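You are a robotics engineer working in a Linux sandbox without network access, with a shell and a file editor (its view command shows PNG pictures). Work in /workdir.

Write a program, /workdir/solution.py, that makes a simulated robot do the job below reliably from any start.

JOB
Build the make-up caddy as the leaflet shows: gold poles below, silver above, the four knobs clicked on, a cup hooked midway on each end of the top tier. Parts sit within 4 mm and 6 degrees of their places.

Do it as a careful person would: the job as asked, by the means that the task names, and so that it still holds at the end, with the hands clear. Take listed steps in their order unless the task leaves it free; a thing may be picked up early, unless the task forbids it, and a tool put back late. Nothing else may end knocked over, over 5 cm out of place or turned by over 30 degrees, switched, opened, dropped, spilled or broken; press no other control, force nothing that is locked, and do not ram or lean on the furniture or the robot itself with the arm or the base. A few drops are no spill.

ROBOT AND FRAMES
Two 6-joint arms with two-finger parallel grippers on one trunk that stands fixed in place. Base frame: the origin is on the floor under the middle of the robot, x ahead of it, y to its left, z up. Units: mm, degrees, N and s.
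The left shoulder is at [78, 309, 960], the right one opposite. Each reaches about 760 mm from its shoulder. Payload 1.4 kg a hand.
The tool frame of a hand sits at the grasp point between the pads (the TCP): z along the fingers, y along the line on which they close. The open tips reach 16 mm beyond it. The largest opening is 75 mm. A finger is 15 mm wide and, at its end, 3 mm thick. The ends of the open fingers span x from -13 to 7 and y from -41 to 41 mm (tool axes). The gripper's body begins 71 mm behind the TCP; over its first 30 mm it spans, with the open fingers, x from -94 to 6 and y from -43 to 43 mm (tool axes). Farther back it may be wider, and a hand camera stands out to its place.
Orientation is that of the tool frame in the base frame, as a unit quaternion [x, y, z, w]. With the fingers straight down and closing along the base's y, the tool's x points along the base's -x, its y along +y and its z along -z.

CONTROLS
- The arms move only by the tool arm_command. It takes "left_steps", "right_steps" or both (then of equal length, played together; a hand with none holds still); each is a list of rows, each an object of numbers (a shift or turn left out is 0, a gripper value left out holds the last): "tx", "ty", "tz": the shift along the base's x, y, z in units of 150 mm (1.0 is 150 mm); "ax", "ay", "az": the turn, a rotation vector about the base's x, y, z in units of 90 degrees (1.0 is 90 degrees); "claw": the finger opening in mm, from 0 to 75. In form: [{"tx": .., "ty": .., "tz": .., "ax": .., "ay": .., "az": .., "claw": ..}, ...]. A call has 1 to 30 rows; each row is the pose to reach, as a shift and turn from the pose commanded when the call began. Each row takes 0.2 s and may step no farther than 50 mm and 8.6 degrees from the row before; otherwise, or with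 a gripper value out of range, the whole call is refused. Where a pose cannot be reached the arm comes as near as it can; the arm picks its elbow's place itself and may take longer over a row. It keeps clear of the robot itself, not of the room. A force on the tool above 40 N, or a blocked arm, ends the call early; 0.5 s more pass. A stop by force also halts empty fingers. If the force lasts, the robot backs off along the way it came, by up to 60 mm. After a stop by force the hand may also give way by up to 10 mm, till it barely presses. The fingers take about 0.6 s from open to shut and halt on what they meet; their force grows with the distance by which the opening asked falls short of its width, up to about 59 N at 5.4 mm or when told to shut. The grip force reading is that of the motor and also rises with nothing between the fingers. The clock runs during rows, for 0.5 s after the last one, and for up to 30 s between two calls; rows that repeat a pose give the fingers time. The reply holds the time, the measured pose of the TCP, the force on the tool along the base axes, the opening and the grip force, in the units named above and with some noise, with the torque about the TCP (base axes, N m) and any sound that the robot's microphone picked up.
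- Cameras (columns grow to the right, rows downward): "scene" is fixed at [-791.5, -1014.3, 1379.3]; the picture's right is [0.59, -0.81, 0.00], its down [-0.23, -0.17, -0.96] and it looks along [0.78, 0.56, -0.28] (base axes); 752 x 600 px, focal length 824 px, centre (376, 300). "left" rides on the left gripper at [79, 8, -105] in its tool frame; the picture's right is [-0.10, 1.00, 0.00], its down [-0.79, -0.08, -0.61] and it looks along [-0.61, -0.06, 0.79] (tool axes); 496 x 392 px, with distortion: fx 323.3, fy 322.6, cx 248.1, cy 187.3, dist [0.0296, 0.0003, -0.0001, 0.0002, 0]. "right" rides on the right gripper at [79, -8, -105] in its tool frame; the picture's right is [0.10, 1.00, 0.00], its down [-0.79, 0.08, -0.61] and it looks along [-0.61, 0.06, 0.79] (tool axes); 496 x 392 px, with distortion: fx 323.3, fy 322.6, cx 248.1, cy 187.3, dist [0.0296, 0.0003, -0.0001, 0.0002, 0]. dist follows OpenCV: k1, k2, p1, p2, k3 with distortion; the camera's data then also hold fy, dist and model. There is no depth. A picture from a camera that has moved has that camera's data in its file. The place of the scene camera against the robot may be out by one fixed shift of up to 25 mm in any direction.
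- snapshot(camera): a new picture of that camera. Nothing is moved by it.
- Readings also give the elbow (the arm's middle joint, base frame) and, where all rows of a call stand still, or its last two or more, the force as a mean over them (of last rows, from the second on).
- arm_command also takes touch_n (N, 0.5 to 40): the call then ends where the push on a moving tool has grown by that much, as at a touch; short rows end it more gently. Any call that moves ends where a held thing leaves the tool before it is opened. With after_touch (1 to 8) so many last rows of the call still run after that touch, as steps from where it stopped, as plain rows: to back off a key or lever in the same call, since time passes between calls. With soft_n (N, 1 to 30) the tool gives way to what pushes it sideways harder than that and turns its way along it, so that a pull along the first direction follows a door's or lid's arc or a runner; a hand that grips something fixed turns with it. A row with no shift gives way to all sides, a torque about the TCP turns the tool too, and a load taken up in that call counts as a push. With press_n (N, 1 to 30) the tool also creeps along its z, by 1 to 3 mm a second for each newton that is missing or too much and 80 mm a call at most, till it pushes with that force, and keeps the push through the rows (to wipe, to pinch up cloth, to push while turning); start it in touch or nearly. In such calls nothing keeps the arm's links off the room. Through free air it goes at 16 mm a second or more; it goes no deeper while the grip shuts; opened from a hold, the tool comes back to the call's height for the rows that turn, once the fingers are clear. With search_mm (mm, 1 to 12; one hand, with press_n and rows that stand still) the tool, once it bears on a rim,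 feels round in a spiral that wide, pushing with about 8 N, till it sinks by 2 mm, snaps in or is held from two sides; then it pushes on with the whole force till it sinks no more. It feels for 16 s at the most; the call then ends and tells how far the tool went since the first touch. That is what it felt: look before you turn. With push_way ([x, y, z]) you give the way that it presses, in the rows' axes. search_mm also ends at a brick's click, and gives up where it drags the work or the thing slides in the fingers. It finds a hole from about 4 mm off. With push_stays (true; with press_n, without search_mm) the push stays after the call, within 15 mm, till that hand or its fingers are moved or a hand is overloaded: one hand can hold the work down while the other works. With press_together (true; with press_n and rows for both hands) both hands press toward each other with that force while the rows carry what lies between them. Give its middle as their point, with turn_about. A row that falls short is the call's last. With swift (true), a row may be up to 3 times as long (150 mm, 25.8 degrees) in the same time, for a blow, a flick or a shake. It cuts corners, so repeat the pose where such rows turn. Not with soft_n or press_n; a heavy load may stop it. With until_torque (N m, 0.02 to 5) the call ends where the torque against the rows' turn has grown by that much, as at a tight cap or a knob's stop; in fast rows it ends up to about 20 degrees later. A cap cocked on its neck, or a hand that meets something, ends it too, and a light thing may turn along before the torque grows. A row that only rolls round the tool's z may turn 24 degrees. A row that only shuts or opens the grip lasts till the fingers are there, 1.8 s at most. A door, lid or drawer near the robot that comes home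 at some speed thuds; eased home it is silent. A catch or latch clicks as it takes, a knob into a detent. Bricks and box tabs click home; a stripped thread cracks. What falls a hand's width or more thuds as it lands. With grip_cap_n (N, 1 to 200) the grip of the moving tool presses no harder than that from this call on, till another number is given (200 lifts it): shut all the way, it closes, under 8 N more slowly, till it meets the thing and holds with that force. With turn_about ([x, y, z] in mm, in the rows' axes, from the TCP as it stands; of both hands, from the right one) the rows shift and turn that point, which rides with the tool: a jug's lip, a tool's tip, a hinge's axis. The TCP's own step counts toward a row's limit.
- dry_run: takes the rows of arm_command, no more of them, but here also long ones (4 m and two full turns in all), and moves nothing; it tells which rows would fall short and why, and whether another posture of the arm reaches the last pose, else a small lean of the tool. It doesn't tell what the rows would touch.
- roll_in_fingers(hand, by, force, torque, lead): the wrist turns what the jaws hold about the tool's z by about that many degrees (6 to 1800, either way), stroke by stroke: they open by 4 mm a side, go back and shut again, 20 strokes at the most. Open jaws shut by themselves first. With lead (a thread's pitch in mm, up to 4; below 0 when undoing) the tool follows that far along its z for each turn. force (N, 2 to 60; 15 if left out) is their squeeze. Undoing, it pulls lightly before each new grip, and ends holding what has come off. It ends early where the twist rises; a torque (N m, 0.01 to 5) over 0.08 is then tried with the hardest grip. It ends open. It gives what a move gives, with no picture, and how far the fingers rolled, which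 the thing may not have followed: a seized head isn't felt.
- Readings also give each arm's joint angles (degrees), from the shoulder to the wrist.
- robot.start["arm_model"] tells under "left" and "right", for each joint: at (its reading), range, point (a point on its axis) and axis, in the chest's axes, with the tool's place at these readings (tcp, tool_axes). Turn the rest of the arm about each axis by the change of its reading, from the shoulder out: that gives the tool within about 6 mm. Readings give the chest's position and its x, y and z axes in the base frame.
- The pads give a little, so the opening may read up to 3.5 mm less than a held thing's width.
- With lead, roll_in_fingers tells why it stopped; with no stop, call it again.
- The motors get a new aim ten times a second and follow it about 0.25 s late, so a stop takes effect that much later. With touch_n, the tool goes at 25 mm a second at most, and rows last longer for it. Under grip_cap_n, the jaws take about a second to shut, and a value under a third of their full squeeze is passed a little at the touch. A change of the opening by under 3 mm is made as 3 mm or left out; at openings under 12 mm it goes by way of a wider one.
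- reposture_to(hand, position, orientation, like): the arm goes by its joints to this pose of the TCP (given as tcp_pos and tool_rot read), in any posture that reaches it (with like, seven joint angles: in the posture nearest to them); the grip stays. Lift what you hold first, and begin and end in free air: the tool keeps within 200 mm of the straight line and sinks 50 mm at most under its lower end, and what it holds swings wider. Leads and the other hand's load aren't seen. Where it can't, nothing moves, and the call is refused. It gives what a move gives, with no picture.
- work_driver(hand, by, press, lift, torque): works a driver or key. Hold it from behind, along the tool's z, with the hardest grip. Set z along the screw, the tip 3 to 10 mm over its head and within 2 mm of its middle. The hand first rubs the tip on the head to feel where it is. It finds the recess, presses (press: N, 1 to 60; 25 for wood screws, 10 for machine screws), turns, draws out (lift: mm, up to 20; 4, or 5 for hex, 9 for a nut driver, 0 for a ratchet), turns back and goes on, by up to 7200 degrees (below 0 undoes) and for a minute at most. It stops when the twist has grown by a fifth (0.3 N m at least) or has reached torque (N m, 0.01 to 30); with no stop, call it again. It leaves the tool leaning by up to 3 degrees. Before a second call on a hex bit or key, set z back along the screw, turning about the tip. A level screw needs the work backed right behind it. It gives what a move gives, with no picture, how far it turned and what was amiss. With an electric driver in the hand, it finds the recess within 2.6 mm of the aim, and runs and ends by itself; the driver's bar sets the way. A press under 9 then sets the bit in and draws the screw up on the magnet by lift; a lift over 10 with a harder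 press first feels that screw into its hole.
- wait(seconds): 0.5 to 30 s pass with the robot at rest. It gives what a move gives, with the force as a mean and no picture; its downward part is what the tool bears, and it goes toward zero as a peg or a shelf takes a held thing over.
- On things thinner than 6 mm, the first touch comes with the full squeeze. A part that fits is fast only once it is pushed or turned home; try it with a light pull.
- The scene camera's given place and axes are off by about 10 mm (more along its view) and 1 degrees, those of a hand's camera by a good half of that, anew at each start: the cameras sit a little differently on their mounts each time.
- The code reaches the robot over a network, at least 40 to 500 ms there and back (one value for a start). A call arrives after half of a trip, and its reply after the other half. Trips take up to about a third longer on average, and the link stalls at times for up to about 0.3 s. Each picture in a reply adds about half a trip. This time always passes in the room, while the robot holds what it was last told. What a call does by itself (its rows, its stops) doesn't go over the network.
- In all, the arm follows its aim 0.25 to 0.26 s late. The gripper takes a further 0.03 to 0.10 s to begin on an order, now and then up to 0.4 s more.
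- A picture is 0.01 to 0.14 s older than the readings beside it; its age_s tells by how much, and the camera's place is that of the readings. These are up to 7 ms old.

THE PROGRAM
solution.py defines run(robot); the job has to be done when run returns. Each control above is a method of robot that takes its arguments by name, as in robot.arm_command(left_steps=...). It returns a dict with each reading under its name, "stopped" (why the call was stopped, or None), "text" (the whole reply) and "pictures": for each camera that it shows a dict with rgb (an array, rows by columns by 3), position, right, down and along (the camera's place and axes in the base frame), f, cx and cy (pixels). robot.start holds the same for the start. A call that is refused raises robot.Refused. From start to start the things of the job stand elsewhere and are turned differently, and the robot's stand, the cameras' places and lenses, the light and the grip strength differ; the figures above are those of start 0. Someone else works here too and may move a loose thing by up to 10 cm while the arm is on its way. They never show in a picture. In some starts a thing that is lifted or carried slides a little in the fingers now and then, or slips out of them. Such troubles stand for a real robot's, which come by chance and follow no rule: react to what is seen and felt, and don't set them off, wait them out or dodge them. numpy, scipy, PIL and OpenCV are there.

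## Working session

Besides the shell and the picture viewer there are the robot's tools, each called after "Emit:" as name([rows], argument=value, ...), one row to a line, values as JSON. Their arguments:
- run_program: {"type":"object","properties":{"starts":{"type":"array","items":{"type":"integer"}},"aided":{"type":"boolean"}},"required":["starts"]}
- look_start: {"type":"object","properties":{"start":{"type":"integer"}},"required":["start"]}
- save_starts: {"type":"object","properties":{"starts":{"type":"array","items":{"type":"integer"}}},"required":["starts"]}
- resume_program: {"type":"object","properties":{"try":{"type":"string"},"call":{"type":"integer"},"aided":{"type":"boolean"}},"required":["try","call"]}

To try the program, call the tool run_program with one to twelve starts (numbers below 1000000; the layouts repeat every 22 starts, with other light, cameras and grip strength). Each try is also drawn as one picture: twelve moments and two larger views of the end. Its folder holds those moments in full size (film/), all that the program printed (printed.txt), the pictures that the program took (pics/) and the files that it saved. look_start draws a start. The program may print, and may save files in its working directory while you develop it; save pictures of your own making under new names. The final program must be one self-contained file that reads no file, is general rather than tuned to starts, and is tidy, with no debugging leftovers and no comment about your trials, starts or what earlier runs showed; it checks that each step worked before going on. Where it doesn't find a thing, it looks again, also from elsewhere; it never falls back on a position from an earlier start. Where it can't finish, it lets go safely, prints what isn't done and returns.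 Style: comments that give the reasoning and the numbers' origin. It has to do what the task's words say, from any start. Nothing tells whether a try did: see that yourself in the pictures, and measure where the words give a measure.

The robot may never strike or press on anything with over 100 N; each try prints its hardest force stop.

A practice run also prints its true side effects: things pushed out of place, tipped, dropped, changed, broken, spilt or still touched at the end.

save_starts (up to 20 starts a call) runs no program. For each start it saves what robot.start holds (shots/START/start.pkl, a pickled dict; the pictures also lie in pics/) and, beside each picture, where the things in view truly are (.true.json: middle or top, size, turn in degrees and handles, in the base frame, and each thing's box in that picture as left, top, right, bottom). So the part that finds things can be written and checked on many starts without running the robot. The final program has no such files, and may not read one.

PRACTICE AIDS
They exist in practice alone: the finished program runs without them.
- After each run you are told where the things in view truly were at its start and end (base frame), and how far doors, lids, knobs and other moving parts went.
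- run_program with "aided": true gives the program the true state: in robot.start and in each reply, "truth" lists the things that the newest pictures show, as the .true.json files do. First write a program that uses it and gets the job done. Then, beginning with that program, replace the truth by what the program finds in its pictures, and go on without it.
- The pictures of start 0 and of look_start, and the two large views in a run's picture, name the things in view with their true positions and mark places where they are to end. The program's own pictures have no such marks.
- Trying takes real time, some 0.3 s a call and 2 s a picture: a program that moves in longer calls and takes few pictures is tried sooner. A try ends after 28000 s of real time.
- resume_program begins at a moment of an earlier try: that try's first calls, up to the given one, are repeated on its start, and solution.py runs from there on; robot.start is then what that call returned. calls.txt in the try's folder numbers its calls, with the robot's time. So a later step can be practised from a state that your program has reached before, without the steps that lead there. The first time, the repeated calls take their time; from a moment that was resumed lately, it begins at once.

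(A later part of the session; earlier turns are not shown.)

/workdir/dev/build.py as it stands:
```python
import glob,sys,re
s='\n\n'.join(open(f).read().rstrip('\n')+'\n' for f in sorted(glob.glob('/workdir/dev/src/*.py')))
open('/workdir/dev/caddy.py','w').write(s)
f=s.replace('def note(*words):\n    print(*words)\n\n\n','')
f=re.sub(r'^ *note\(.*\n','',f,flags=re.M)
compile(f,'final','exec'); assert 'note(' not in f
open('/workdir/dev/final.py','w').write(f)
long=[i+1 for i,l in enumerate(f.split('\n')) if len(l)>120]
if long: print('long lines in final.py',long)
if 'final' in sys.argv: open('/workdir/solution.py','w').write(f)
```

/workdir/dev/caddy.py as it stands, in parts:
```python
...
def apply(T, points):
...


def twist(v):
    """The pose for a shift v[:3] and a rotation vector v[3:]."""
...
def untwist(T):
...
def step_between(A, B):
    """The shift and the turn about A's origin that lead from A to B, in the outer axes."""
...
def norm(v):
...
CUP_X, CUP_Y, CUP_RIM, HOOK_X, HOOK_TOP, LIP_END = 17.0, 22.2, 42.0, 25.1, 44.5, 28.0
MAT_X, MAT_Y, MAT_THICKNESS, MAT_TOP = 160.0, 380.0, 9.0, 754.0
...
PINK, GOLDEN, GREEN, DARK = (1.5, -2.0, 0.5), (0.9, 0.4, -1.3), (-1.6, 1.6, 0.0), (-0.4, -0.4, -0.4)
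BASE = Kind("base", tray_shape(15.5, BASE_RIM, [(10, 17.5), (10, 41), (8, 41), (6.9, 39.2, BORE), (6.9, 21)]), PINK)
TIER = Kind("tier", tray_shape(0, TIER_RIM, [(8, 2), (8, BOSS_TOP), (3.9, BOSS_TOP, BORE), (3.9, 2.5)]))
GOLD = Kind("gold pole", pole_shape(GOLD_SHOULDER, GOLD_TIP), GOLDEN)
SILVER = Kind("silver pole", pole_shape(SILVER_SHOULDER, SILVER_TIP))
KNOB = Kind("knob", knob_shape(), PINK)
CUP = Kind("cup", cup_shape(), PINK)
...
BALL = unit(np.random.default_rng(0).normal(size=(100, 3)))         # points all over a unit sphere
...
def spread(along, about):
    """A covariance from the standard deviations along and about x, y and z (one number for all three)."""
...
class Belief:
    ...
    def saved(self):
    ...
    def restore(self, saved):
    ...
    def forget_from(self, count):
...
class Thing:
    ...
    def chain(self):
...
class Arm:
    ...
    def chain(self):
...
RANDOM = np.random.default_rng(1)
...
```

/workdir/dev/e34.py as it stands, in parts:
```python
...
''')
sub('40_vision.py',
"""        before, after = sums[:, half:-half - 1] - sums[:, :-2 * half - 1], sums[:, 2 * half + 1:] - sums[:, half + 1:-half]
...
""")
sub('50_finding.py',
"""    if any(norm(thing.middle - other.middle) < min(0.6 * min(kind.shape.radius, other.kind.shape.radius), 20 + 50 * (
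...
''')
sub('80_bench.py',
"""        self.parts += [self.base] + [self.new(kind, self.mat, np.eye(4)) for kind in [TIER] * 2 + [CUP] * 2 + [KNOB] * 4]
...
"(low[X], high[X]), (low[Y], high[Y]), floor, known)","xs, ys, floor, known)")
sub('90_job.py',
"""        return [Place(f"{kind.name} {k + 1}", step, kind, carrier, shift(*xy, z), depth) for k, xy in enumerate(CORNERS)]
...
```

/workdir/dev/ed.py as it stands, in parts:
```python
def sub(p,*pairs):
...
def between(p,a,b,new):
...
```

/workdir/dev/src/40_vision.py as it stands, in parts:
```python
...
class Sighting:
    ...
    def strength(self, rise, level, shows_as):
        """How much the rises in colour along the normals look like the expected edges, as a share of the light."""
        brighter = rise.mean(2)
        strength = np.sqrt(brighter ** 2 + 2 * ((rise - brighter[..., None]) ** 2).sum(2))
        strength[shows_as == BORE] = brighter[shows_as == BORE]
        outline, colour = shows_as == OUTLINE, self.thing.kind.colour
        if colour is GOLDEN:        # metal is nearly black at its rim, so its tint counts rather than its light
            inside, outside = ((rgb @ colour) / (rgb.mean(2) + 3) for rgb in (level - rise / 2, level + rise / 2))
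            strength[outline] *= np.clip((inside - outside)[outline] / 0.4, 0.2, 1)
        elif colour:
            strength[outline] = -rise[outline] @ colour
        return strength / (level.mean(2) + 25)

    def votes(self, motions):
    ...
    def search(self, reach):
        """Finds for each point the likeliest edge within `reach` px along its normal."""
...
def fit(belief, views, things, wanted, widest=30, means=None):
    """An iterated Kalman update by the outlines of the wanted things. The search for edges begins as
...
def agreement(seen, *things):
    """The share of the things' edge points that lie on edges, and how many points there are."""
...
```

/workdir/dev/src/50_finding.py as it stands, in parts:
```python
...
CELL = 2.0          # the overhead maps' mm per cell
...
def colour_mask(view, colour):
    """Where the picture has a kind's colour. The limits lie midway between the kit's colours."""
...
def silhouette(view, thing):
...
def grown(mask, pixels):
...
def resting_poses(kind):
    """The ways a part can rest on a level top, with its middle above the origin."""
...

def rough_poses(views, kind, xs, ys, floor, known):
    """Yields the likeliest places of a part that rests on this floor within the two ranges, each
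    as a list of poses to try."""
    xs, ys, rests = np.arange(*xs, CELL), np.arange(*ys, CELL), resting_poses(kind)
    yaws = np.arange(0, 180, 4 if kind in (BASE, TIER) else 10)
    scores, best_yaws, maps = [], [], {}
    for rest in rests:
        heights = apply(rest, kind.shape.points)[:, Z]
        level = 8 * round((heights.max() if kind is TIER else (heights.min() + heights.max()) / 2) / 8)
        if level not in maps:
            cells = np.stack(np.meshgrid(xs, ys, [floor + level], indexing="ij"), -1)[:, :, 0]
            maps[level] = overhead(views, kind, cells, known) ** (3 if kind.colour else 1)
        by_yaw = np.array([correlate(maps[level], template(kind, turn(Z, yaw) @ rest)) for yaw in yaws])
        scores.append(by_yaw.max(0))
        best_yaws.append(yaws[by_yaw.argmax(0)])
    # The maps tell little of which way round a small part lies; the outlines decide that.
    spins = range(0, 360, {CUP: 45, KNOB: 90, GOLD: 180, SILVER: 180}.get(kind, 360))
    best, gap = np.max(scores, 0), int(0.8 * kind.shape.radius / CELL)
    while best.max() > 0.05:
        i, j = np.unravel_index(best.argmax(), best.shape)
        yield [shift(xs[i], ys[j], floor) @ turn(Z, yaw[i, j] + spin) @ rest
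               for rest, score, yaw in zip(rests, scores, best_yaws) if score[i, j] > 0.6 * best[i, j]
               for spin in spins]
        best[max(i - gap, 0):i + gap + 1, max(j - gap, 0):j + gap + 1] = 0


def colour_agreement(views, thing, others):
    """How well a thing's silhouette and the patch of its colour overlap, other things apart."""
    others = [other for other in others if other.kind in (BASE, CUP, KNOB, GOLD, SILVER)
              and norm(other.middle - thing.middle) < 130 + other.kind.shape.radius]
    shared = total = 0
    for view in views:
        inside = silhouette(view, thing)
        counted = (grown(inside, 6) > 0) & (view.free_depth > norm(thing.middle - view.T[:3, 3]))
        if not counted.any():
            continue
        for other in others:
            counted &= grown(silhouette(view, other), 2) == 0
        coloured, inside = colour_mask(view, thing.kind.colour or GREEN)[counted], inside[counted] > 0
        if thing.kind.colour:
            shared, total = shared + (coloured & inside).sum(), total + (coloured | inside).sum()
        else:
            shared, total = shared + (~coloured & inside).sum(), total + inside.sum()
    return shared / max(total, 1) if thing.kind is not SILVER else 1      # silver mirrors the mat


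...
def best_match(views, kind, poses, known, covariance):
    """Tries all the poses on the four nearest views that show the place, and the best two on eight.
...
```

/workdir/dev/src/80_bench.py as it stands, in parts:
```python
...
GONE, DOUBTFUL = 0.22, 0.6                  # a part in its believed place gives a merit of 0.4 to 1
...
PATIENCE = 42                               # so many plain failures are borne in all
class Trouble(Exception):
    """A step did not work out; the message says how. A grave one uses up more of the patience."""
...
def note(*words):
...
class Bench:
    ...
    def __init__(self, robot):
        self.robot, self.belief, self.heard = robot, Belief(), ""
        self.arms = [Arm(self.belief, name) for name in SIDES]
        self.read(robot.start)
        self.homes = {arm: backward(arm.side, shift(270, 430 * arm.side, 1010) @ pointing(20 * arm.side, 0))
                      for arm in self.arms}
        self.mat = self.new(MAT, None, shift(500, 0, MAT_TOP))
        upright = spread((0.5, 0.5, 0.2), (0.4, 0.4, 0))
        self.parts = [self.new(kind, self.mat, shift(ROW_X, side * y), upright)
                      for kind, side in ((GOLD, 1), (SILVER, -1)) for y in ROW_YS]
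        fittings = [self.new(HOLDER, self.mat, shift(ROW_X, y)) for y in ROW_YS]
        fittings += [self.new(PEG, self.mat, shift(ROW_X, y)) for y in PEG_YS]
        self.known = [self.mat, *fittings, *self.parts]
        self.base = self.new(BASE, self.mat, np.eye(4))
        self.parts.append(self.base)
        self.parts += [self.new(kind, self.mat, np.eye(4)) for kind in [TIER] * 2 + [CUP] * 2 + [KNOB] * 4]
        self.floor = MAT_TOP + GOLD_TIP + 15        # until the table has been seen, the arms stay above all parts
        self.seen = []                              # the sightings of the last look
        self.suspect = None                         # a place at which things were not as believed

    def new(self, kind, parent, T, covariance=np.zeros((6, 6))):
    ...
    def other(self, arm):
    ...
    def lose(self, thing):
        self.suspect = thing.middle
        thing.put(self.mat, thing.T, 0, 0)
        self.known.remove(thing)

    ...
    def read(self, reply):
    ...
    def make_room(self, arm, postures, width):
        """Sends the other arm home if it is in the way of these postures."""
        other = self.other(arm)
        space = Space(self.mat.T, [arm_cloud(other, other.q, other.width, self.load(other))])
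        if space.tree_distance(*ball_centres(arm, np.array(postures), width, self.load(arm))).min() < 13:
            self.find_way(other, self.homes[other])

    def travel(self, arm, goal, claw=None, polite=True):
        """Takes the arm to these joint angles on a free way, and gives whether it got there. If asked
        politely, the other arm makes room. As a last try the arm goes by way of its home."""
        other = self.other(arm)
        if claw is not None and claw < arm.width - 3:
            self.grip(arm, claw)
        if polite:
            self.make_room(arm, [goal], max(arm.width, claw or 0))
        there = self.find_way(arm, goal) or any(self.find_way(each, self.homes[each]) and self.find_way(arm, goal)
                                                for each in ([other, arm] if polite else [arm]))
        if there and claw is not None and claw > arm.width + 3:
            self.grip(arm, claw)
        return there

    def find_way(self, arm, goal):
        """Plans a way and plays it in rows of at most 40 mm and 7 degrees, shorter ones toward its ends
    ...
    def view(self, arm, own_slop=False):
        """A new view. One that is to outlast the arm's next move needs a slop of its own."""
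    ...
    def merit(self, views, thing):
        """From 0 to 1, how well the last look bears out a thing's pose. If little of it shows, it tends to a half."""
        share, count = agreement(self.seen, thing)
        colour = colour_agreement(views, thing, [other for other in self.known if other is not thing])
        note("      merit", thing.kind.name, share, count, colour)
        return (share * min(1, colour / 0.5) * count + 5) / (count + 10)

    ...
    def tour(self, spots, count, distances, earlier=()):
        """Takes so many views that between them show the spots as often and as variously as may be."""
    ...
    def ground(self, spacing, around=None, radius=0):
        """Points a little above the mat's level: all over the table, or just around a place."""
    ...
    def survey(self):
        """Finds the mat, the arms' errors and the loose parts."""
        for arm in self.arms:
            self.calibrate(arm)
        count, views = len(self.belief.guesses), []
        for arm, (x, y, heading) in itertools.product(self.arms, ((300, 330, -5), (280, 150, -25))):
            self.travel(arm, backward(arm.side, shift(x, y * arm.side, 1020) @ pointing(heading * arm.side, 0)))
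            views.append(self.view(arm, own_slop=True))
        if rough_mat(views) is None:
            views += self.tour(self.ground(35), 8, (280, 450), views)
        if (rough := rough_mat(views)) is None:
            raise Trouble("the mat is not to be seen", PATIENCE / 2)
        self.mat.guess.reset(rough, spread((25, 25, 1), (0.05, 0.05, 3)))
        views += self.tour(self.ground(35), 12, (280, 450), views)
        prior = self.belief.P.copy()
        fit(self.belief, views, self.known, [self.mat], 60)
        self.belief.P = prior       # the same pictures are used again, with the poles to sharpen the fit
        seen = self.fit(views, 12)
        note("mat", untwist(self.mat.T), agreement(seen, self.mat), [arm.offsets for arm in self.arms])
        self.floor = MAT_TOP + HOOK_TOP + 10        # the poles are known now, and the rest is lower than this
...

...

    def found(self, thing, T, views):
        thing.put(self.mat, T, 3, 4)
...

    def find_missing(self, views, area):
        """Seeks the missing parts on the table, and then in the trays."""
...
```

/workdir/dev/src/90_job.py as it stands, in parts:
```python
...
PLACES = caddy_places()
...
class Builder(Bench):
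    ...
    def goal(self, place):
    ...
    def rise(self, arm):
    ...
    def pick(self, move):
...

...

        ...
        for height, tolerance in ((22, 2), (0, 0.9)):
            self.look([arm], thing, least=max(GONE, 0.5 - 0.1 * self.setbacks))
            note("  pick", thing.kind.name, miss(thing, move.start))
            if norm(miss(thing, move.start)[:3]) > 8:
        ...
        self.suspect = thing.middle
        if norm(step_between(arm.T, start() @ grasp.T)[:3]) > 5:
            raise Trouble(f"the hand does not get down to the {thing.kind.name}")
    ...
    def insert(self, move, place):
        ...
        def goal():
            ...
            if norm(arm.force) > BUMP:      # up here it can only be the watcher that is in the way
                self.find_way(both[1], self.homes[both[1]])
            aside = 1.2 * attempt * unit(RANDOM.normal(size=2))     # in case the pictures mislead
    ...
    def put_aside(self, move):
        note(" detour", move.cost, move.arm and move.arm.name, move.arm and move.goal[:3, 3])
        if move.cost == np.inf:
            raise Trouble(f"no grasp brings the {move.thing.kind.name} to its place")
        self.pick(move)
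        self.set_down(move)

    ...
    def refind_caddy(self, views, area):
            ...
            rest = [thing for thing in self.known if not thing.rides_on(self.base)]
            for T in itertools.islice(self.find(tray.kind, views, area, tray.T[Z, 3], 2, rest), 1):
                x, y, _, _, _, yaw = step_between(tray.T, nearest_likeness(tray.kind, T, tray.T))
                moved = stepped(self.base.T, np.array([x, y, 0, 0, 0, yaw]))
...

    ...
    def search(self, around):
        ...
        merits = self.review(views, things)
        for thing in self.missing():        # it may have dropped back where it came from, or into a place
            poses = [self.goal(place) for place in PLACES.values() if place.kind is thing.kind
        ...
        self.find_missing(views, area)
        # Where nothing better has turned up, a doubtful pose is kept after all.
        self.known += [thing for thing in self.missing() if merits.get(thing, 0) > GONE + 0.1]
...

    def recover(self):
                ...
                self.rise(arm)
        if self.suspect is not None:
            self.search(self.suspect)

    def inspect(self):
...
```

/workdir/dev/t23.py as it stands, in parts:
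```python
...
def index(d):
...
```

View /workdir/tmp/m.png

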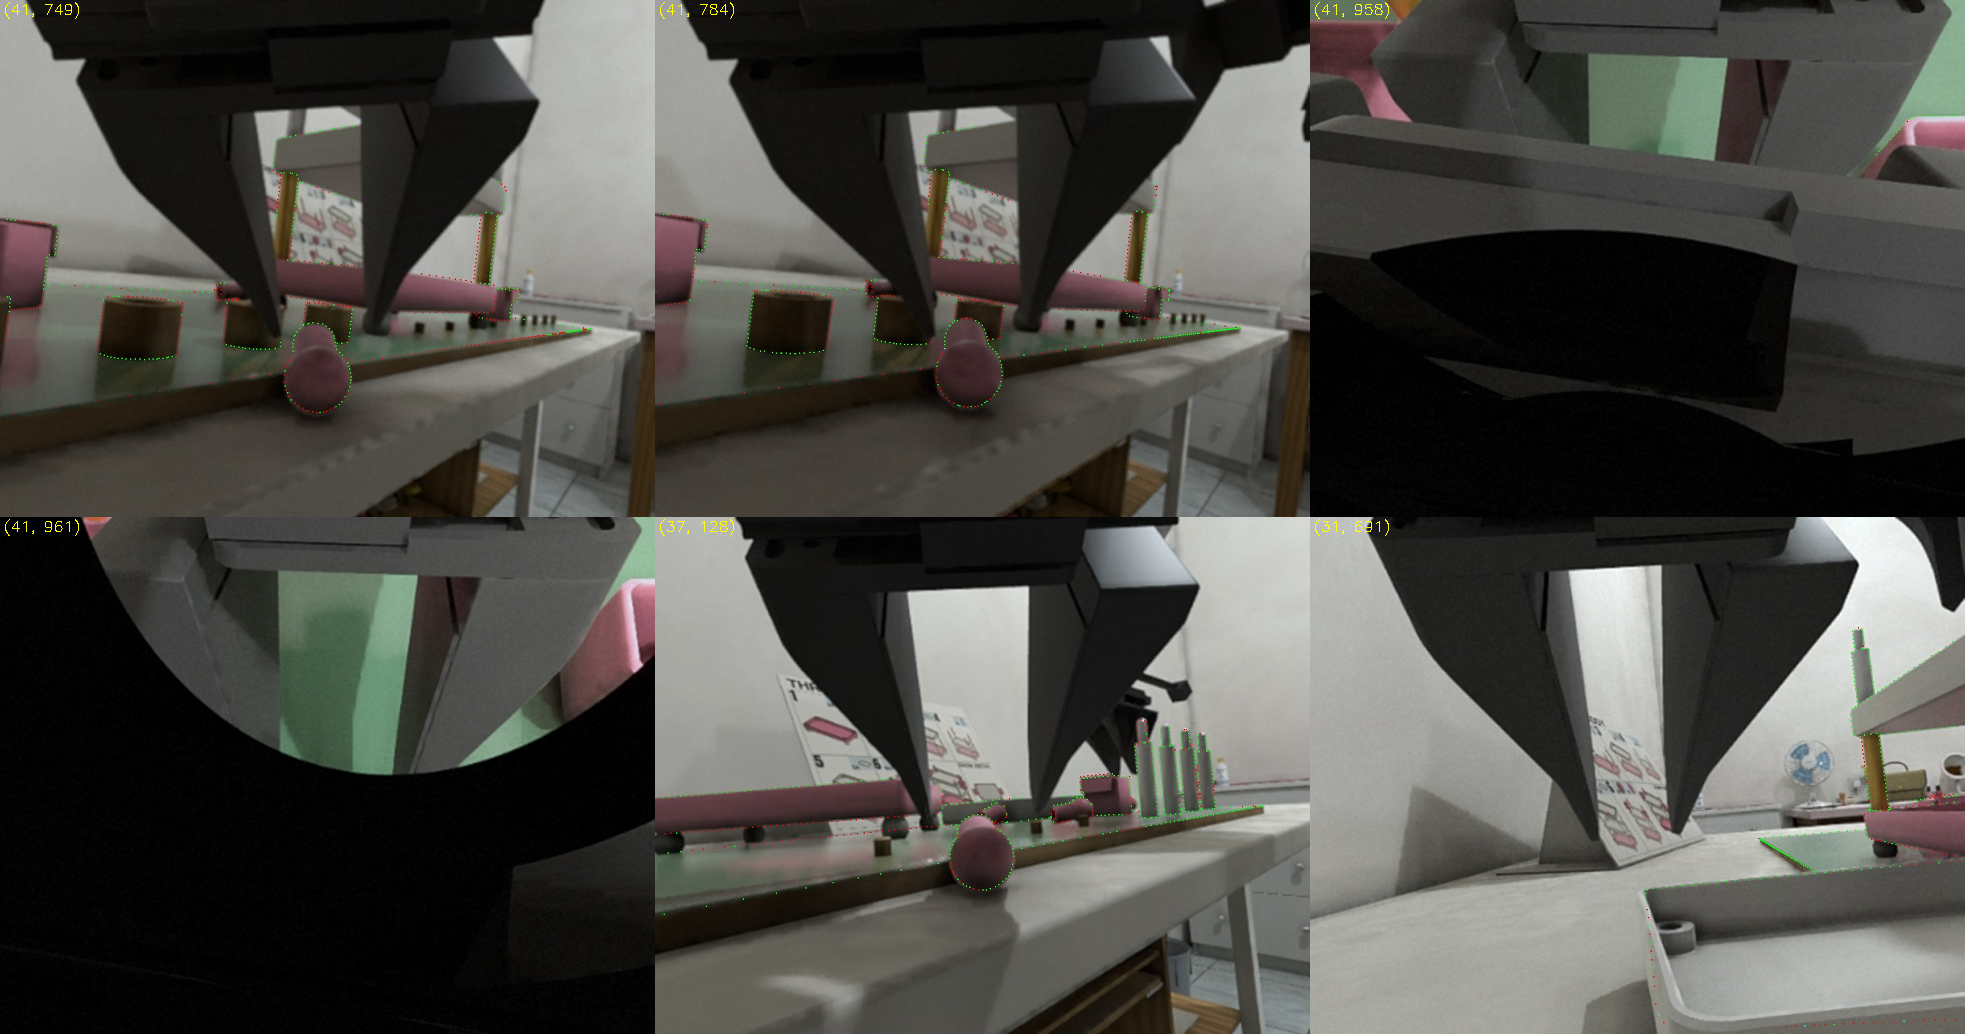

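```bash
cd /workdir; cp -r dev/src tmp/src_v6; cat dev/ed.py; cat > tmp/e1.py <<'EOF'
import sys; sys.path.insert(0,'/workdir/dev')
from ed import *
sub('40_vision.py','''        if colour is GOLDEN:        # metal is nearly black at its rim, so its tint counts rather than its light
            inside, outside = ((rgb @ colour) / (rgb.mean(2) + 3) for rgb in (level - rise / 2, level + rise / 2))
            strength[outline] *= np.clip((inside - outside)[outline] / 0.4, 0.2, 1)
        elif colour:
            strength[outline] = -rise[outline] @ colour
        return strength / (level.mean(2) + 25)
''','''        tints = ((rgb[outline] @ colour) / (rgb[outline].mean(2) + 3) for rgb in (level - rise / 2, level + rise / 2))
        if colour is GOLDEN:        # metal is nearly black at its rim, so its tint counts rather than its light
            inside, outside = tints
            strength[outline] *= np.clip((inside - outside) / 0.4, 0.2, 1)
        elif colour:
            strength[outline] = -rise[outline] @ colour
        if colour is GREEN:         # the table's edge runs along the mat's, but there is no green inside it
            inside, _ = tints
            strength[outline] *= np.clip(inside / 0.3, 0.1, 1)
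        return strength / (level.mean(2) + 25)
''')
sub('50_finding.py','''def rough_poses(views, kind, xs, ys, floor, known):
    """Yields the likeliest places of a part that rests on this floor within the two ranges, each
    as a list of poses to try."""
    xs, ys, rests = np.arange(*xs, CELL), np.arange(*ys, CELL), resting_poses(kind)
    yaws = np.arange(0, 180, 4 if kind in (BASE, TIER) else 10)
''','''def rough_poses(views, kind, area, floor, known, count):
    """Yields so many of the likeliest places of a part that rests on this floor, within the box round
    the area's points. Each comes as a list of poses to try."""
    xs, ys = (np.arange(area[:, axis].min(), area[:, axis].max(), CELL) for axis in (X, Y))
    rests, yaws = resting_poses(kind), np.arange(0, 180, 4 if kind in (BASE, TIER) else 10)
''','''    while best.max() > 0.05:
        i, j = np.unravel_index(best.argmax(), best.shape)
''','''    for _ in range(count):
        i, j = np.unravel_index(best.argmax(), best.shape)
        if best[i, j] < 0.05:
            return
''','''def colour_agreement(views, thing, others):
    """How well a thing's silhouette and the patch of its colour overlap, other things apart."""
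''','''def colour_agreement(views, thing, others, credit=0):
    """How well a thing's silhouette and the patch of its colour overlap, other things apart. Where
    those leave little to judge by, it tends to the credit."""
''','''            counted &= grown(silhouette(view, other), 2) == 0
        coloured, inside = colour_mask(view, thing.kind.colour or GREEN)[counted], inside[counted] > 0
''','''            counted &= grown(silhouette(view, other), 2) == 0
        if credit:
            unjudged = 0.3 * inside[~counted].sum()
            shared, total = shared + credit * unjudged, total + unjudged
        coloured, inside = colour_mask(view, thing.kind.colour or GREEN)[counted], inside[counted] > 0
''')
sub('80_bench.py','''        self.suspect = None                         # a place at which things were not as believed
''','''        self.suspect = None                         # a place at which things were not as believed
''',
'''        """Sends the other arm home if it is in the way of these postures."""
''','''        """Sends the other arm home if it is in the way of these postures; if need be, this one goes first."""
''','''            self.find_way(other, self.homes[other])

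''','''            if not (self.go_home(other) or self.go_home(arm) and self.go_home(other)):
                raise Trouble(f"the {other.name} arm cannot make room")

    def go_home(self, arm):
        return self.find_way(arm, self.homes[arm])

''','''        other = self.other(arm)
        if claw is not None and claw < arm.width - 3:
''','''        if claw is not None and claw < arm.width - 3:
''','''any(self.find_way(each, self.homes[each]) and self.find_way(arm, goal)
                                                for each in ([other, arm] if polite else [arm]))''',
'''any(self.go_home(each) and self.find_way(arm, goal)
                                                for each in ([self.other(arm), arm] if polite else [arm]))''',
'''[other for other in self.known if other is not thing])
''','''[other for other in self.known if other is not thing], 0.5)
''')
between('80_bench.py','''        prior = self.belief.P.copy()
        fit(self.belief, views, self.known, [self.mat], 60)''','''    def found(self, thing, T, views):''','''        fitted = self.fit_mat(views)
        if fitted:
            self.floor = MAT_TOP + HOOK_TOP + 10        # the poles are known now, and the rest is lower than this
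            self.find_missing(views, self.ground(20))
        self.belief.forget_from(count)
        if not fitted:
            raise Trouble("the pictures of the mat do not agree", PATIENCE / 4)
        self.floor = self.mat.T[Z, 3] - MAT_THICKNESS

    def fit_mat(self, views):
        """Fits the mat and the arms' errors, and gives whether that worked. An arm whose views have
        caught the wrong edges starts again from errors drawn by chance."""
        def share(arm):         # a right fit gives 0.7 to 0.9, a wrong one about 0.2
            return agreement([s for s in seen if s.view.chain[-1] is arm.mount], *self.known)[0]

        (means, prior), results = self.belief.saved(), []
        while len(results) < 12:
            fit(self.belief, views, self.known, [self.mat], 60, means)
            self.belief.P = prior.copy()        # the same pictures are used again, with the poles to sharpen the fit
            seen = self.fit(views, 12)
            note("mat", untwist(self.mat.T), [share(arm) for arm in self.arms], [arm.offsets for arm in self.arms])
            results.append((min(map(share, self.arms)), self.belief.saved()))
            if results[-1][0] > 0.6:
                break
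            drawn = RANDOM.normal(size=len(prior)) * np.sqrt(abs(prior.diagonal()))
            good = [guess for arm in self.arms if share(arm) > 0.6 for guess in (self.mat.guess, arm.stand, *arm.errors)]
            self.belief.restore(([guess.T if guess in good else T @ twist(drawn[guess.slot])
                                  for guess, T in zip(self.belief.guesses, means)], prior))
        least, best = max(results, key=lambda result: result[0])
        self.belief.restore(best if least > 0.45 else (means, prior))
        return least > 0.45

    def find(self, kind, views, starts, known):
        """Yields the poses of parts of one kind, fitted from each list of starting poses. Doubtful ones get
        a closer look, and if they stay so they come last, the best first."""
        loose, doubtful = spread(4, (5, 5, 4 if kind in (BASE, TIER) else 20)), []
        least = 0.3 if kind.colour else 0.5         # edges alone match by chance more easily than with a colour
        for poses in starts:
            merit, T = best_match(views, kind, poses, known, loose)
            note("find", kind.name, merit, T[:3, 3])
            if least / 2 < merit < 0.6:
                middle, near = apply(poses[0], kind.shape.middle), 170 + 1.2 * kind.shape.radius
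                closer = self.tour(middle + kind.shape.radius * BALL[:12] * [1, 1, 0], 3, (near, near + 70))
                views += closer
                self.fit(closer, 8)
                merit, T = max((merit, T), best_match(views, kind, poses + [T], known, loose), key=lambda r: r[0])
                note("  closer", merit, T[:3, 3])
            if merit > 1.4 * least:
                yield T
            elif merit > least:
                doubtful.append((merit, T))
        for _, T in sorted(doubtful, key=lambda result: -result[0]):
            if best_match(views, kind, [T], known, loose)[0] > least / 2:       # else it has been found since
                yield T

''')
s=open('/workdir/dev/src/80_bench.py').read(); s=s[:s.index('    def find_missing(')]+'''    def find_missing(self, views, area, hints=()):
        """Seeks the missing parts at the hinted poses, on the table, and then in the trays."""
        for kind in (BASE, TIER, CUP, KNOB, GOLD, SILVER):
            missing = [part for part in self.missing() if part.kind is kind]
            floors = [(area, self.mat.T[Z, 3] - 2)]
            floors += [(apply(tray.T, tray.kind.shape.points), tray.T[Z, 3] + (17.5 if tray.kind is BASE else 2))
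                       for tray in self.known if tray.kind in (BASE, TIER) and kind not in (BASE, TIER)]
            starts = itertools.chain([[T] for hinted, T in hints if hinted is kind], *(
                rough_poses(views, kind, *floor, self.known, len(missing) + (4 if kind.colour else 6)) for floor in floors))
            for thing, T in zip(missing, self.find(kind, views, starts, self.known)):
                self.found(thing, T, views)
'''
open('/workdir/dev/src/80_bench.py','w').write(s)
sub('90_job.py','''            for T in itertools.islice(self.find(tray.kind, views, area, tray.T[Z, 3], 2, rest), 1):
''','''            starts = rough_poses(views, tray.kind, area, tray.T[Z, 3], rest, 2)
            for T in itertools.islice(self.find(tray.kind, views, starts, rest), 1):
''','''self.find_way(both[1], self.homes[both[1]])''','''self.go_home(both[1])''',
'''max(GONE, 0.5 - 0.1 * self.setbacks))
''','''max(GONE, 0.45 - 0.08 * self.setbacks))
            self.suspect = thing.middle
''','''        self.suspect = thing.middle
        if norm(step_between(arm.T''','''        if norm(step_between(arm.T''',
'''        if move.cost == np.inf:
            raise Trouble(f"no grasp brings the {move.thing.kind.name} to its place")
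''','''        if move.cost == np.inf:
            self.suspect = None if move.thing.parent in self.arms else move.thing.middle
            raise Trouble(f"no grasp brings the {move.thing.kind.name} to its place")
''')
between('90_job.py','''        for thing in self.missing():        # it may have dropped''','''        # Where nothing better has turned up''','''        hints = []
        for thing in self.missing():        # it may have dropped back where it came from, or into a place nearby
            goals = [self.goal(place) for place in PLACES.values() if place.kind is thing.kind
                     and place.carrier in self.filled and place.name not in self.filled]
            poses = [T for T in goals if norm((T[:3, 3] - thing.middle)[:2]) < 60] + [thing.T]
            hints += [(thing.kind, T) for T in poses + ([self.picked_at[thing]] if thing in self.picked_at else [])]
        self.find_missing(views, area, hints)
''')
sub('90_job.py','''        if self.suspect is not None:
            self.search(self.suspect)
''','''        if self.suspect is None:
            return
        # A part that fails again and again may be a chance match, so it has to stand up to rivals all over the table.
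        doubted = [thing for thing in self.loose() if self.setbacks in (2, 4, 6) and thing.parent not in self.arms
                   and norm(thing.middle - self.suspect) < 1]
        for thing in doubted:
            self.lose(thing)
        self.search(None if doubted else self.suspect)
''')
EOF
python3 tmp/e1.py && python3 dev/build.py
```

```text
def sub(p,*pairs):
    p='/workdir/dev/src/'+p; s=open(p).read()
    for a,b in zip(pairs[::2],pairs[1::2]):
        assert a in s,(p,a); s=s.replace(a,b)
    open(p,'w').write(s)
def between(p,a,b,new):
    p='/workdir/dev/src/'+p; s=open(p).read(); i=s.index(a); j=s.index(b,i+1) if b else len(s)
    open(p,'w').write(s[:i]+new+s[j:])
long lines in final.py [1703, 1744]
```

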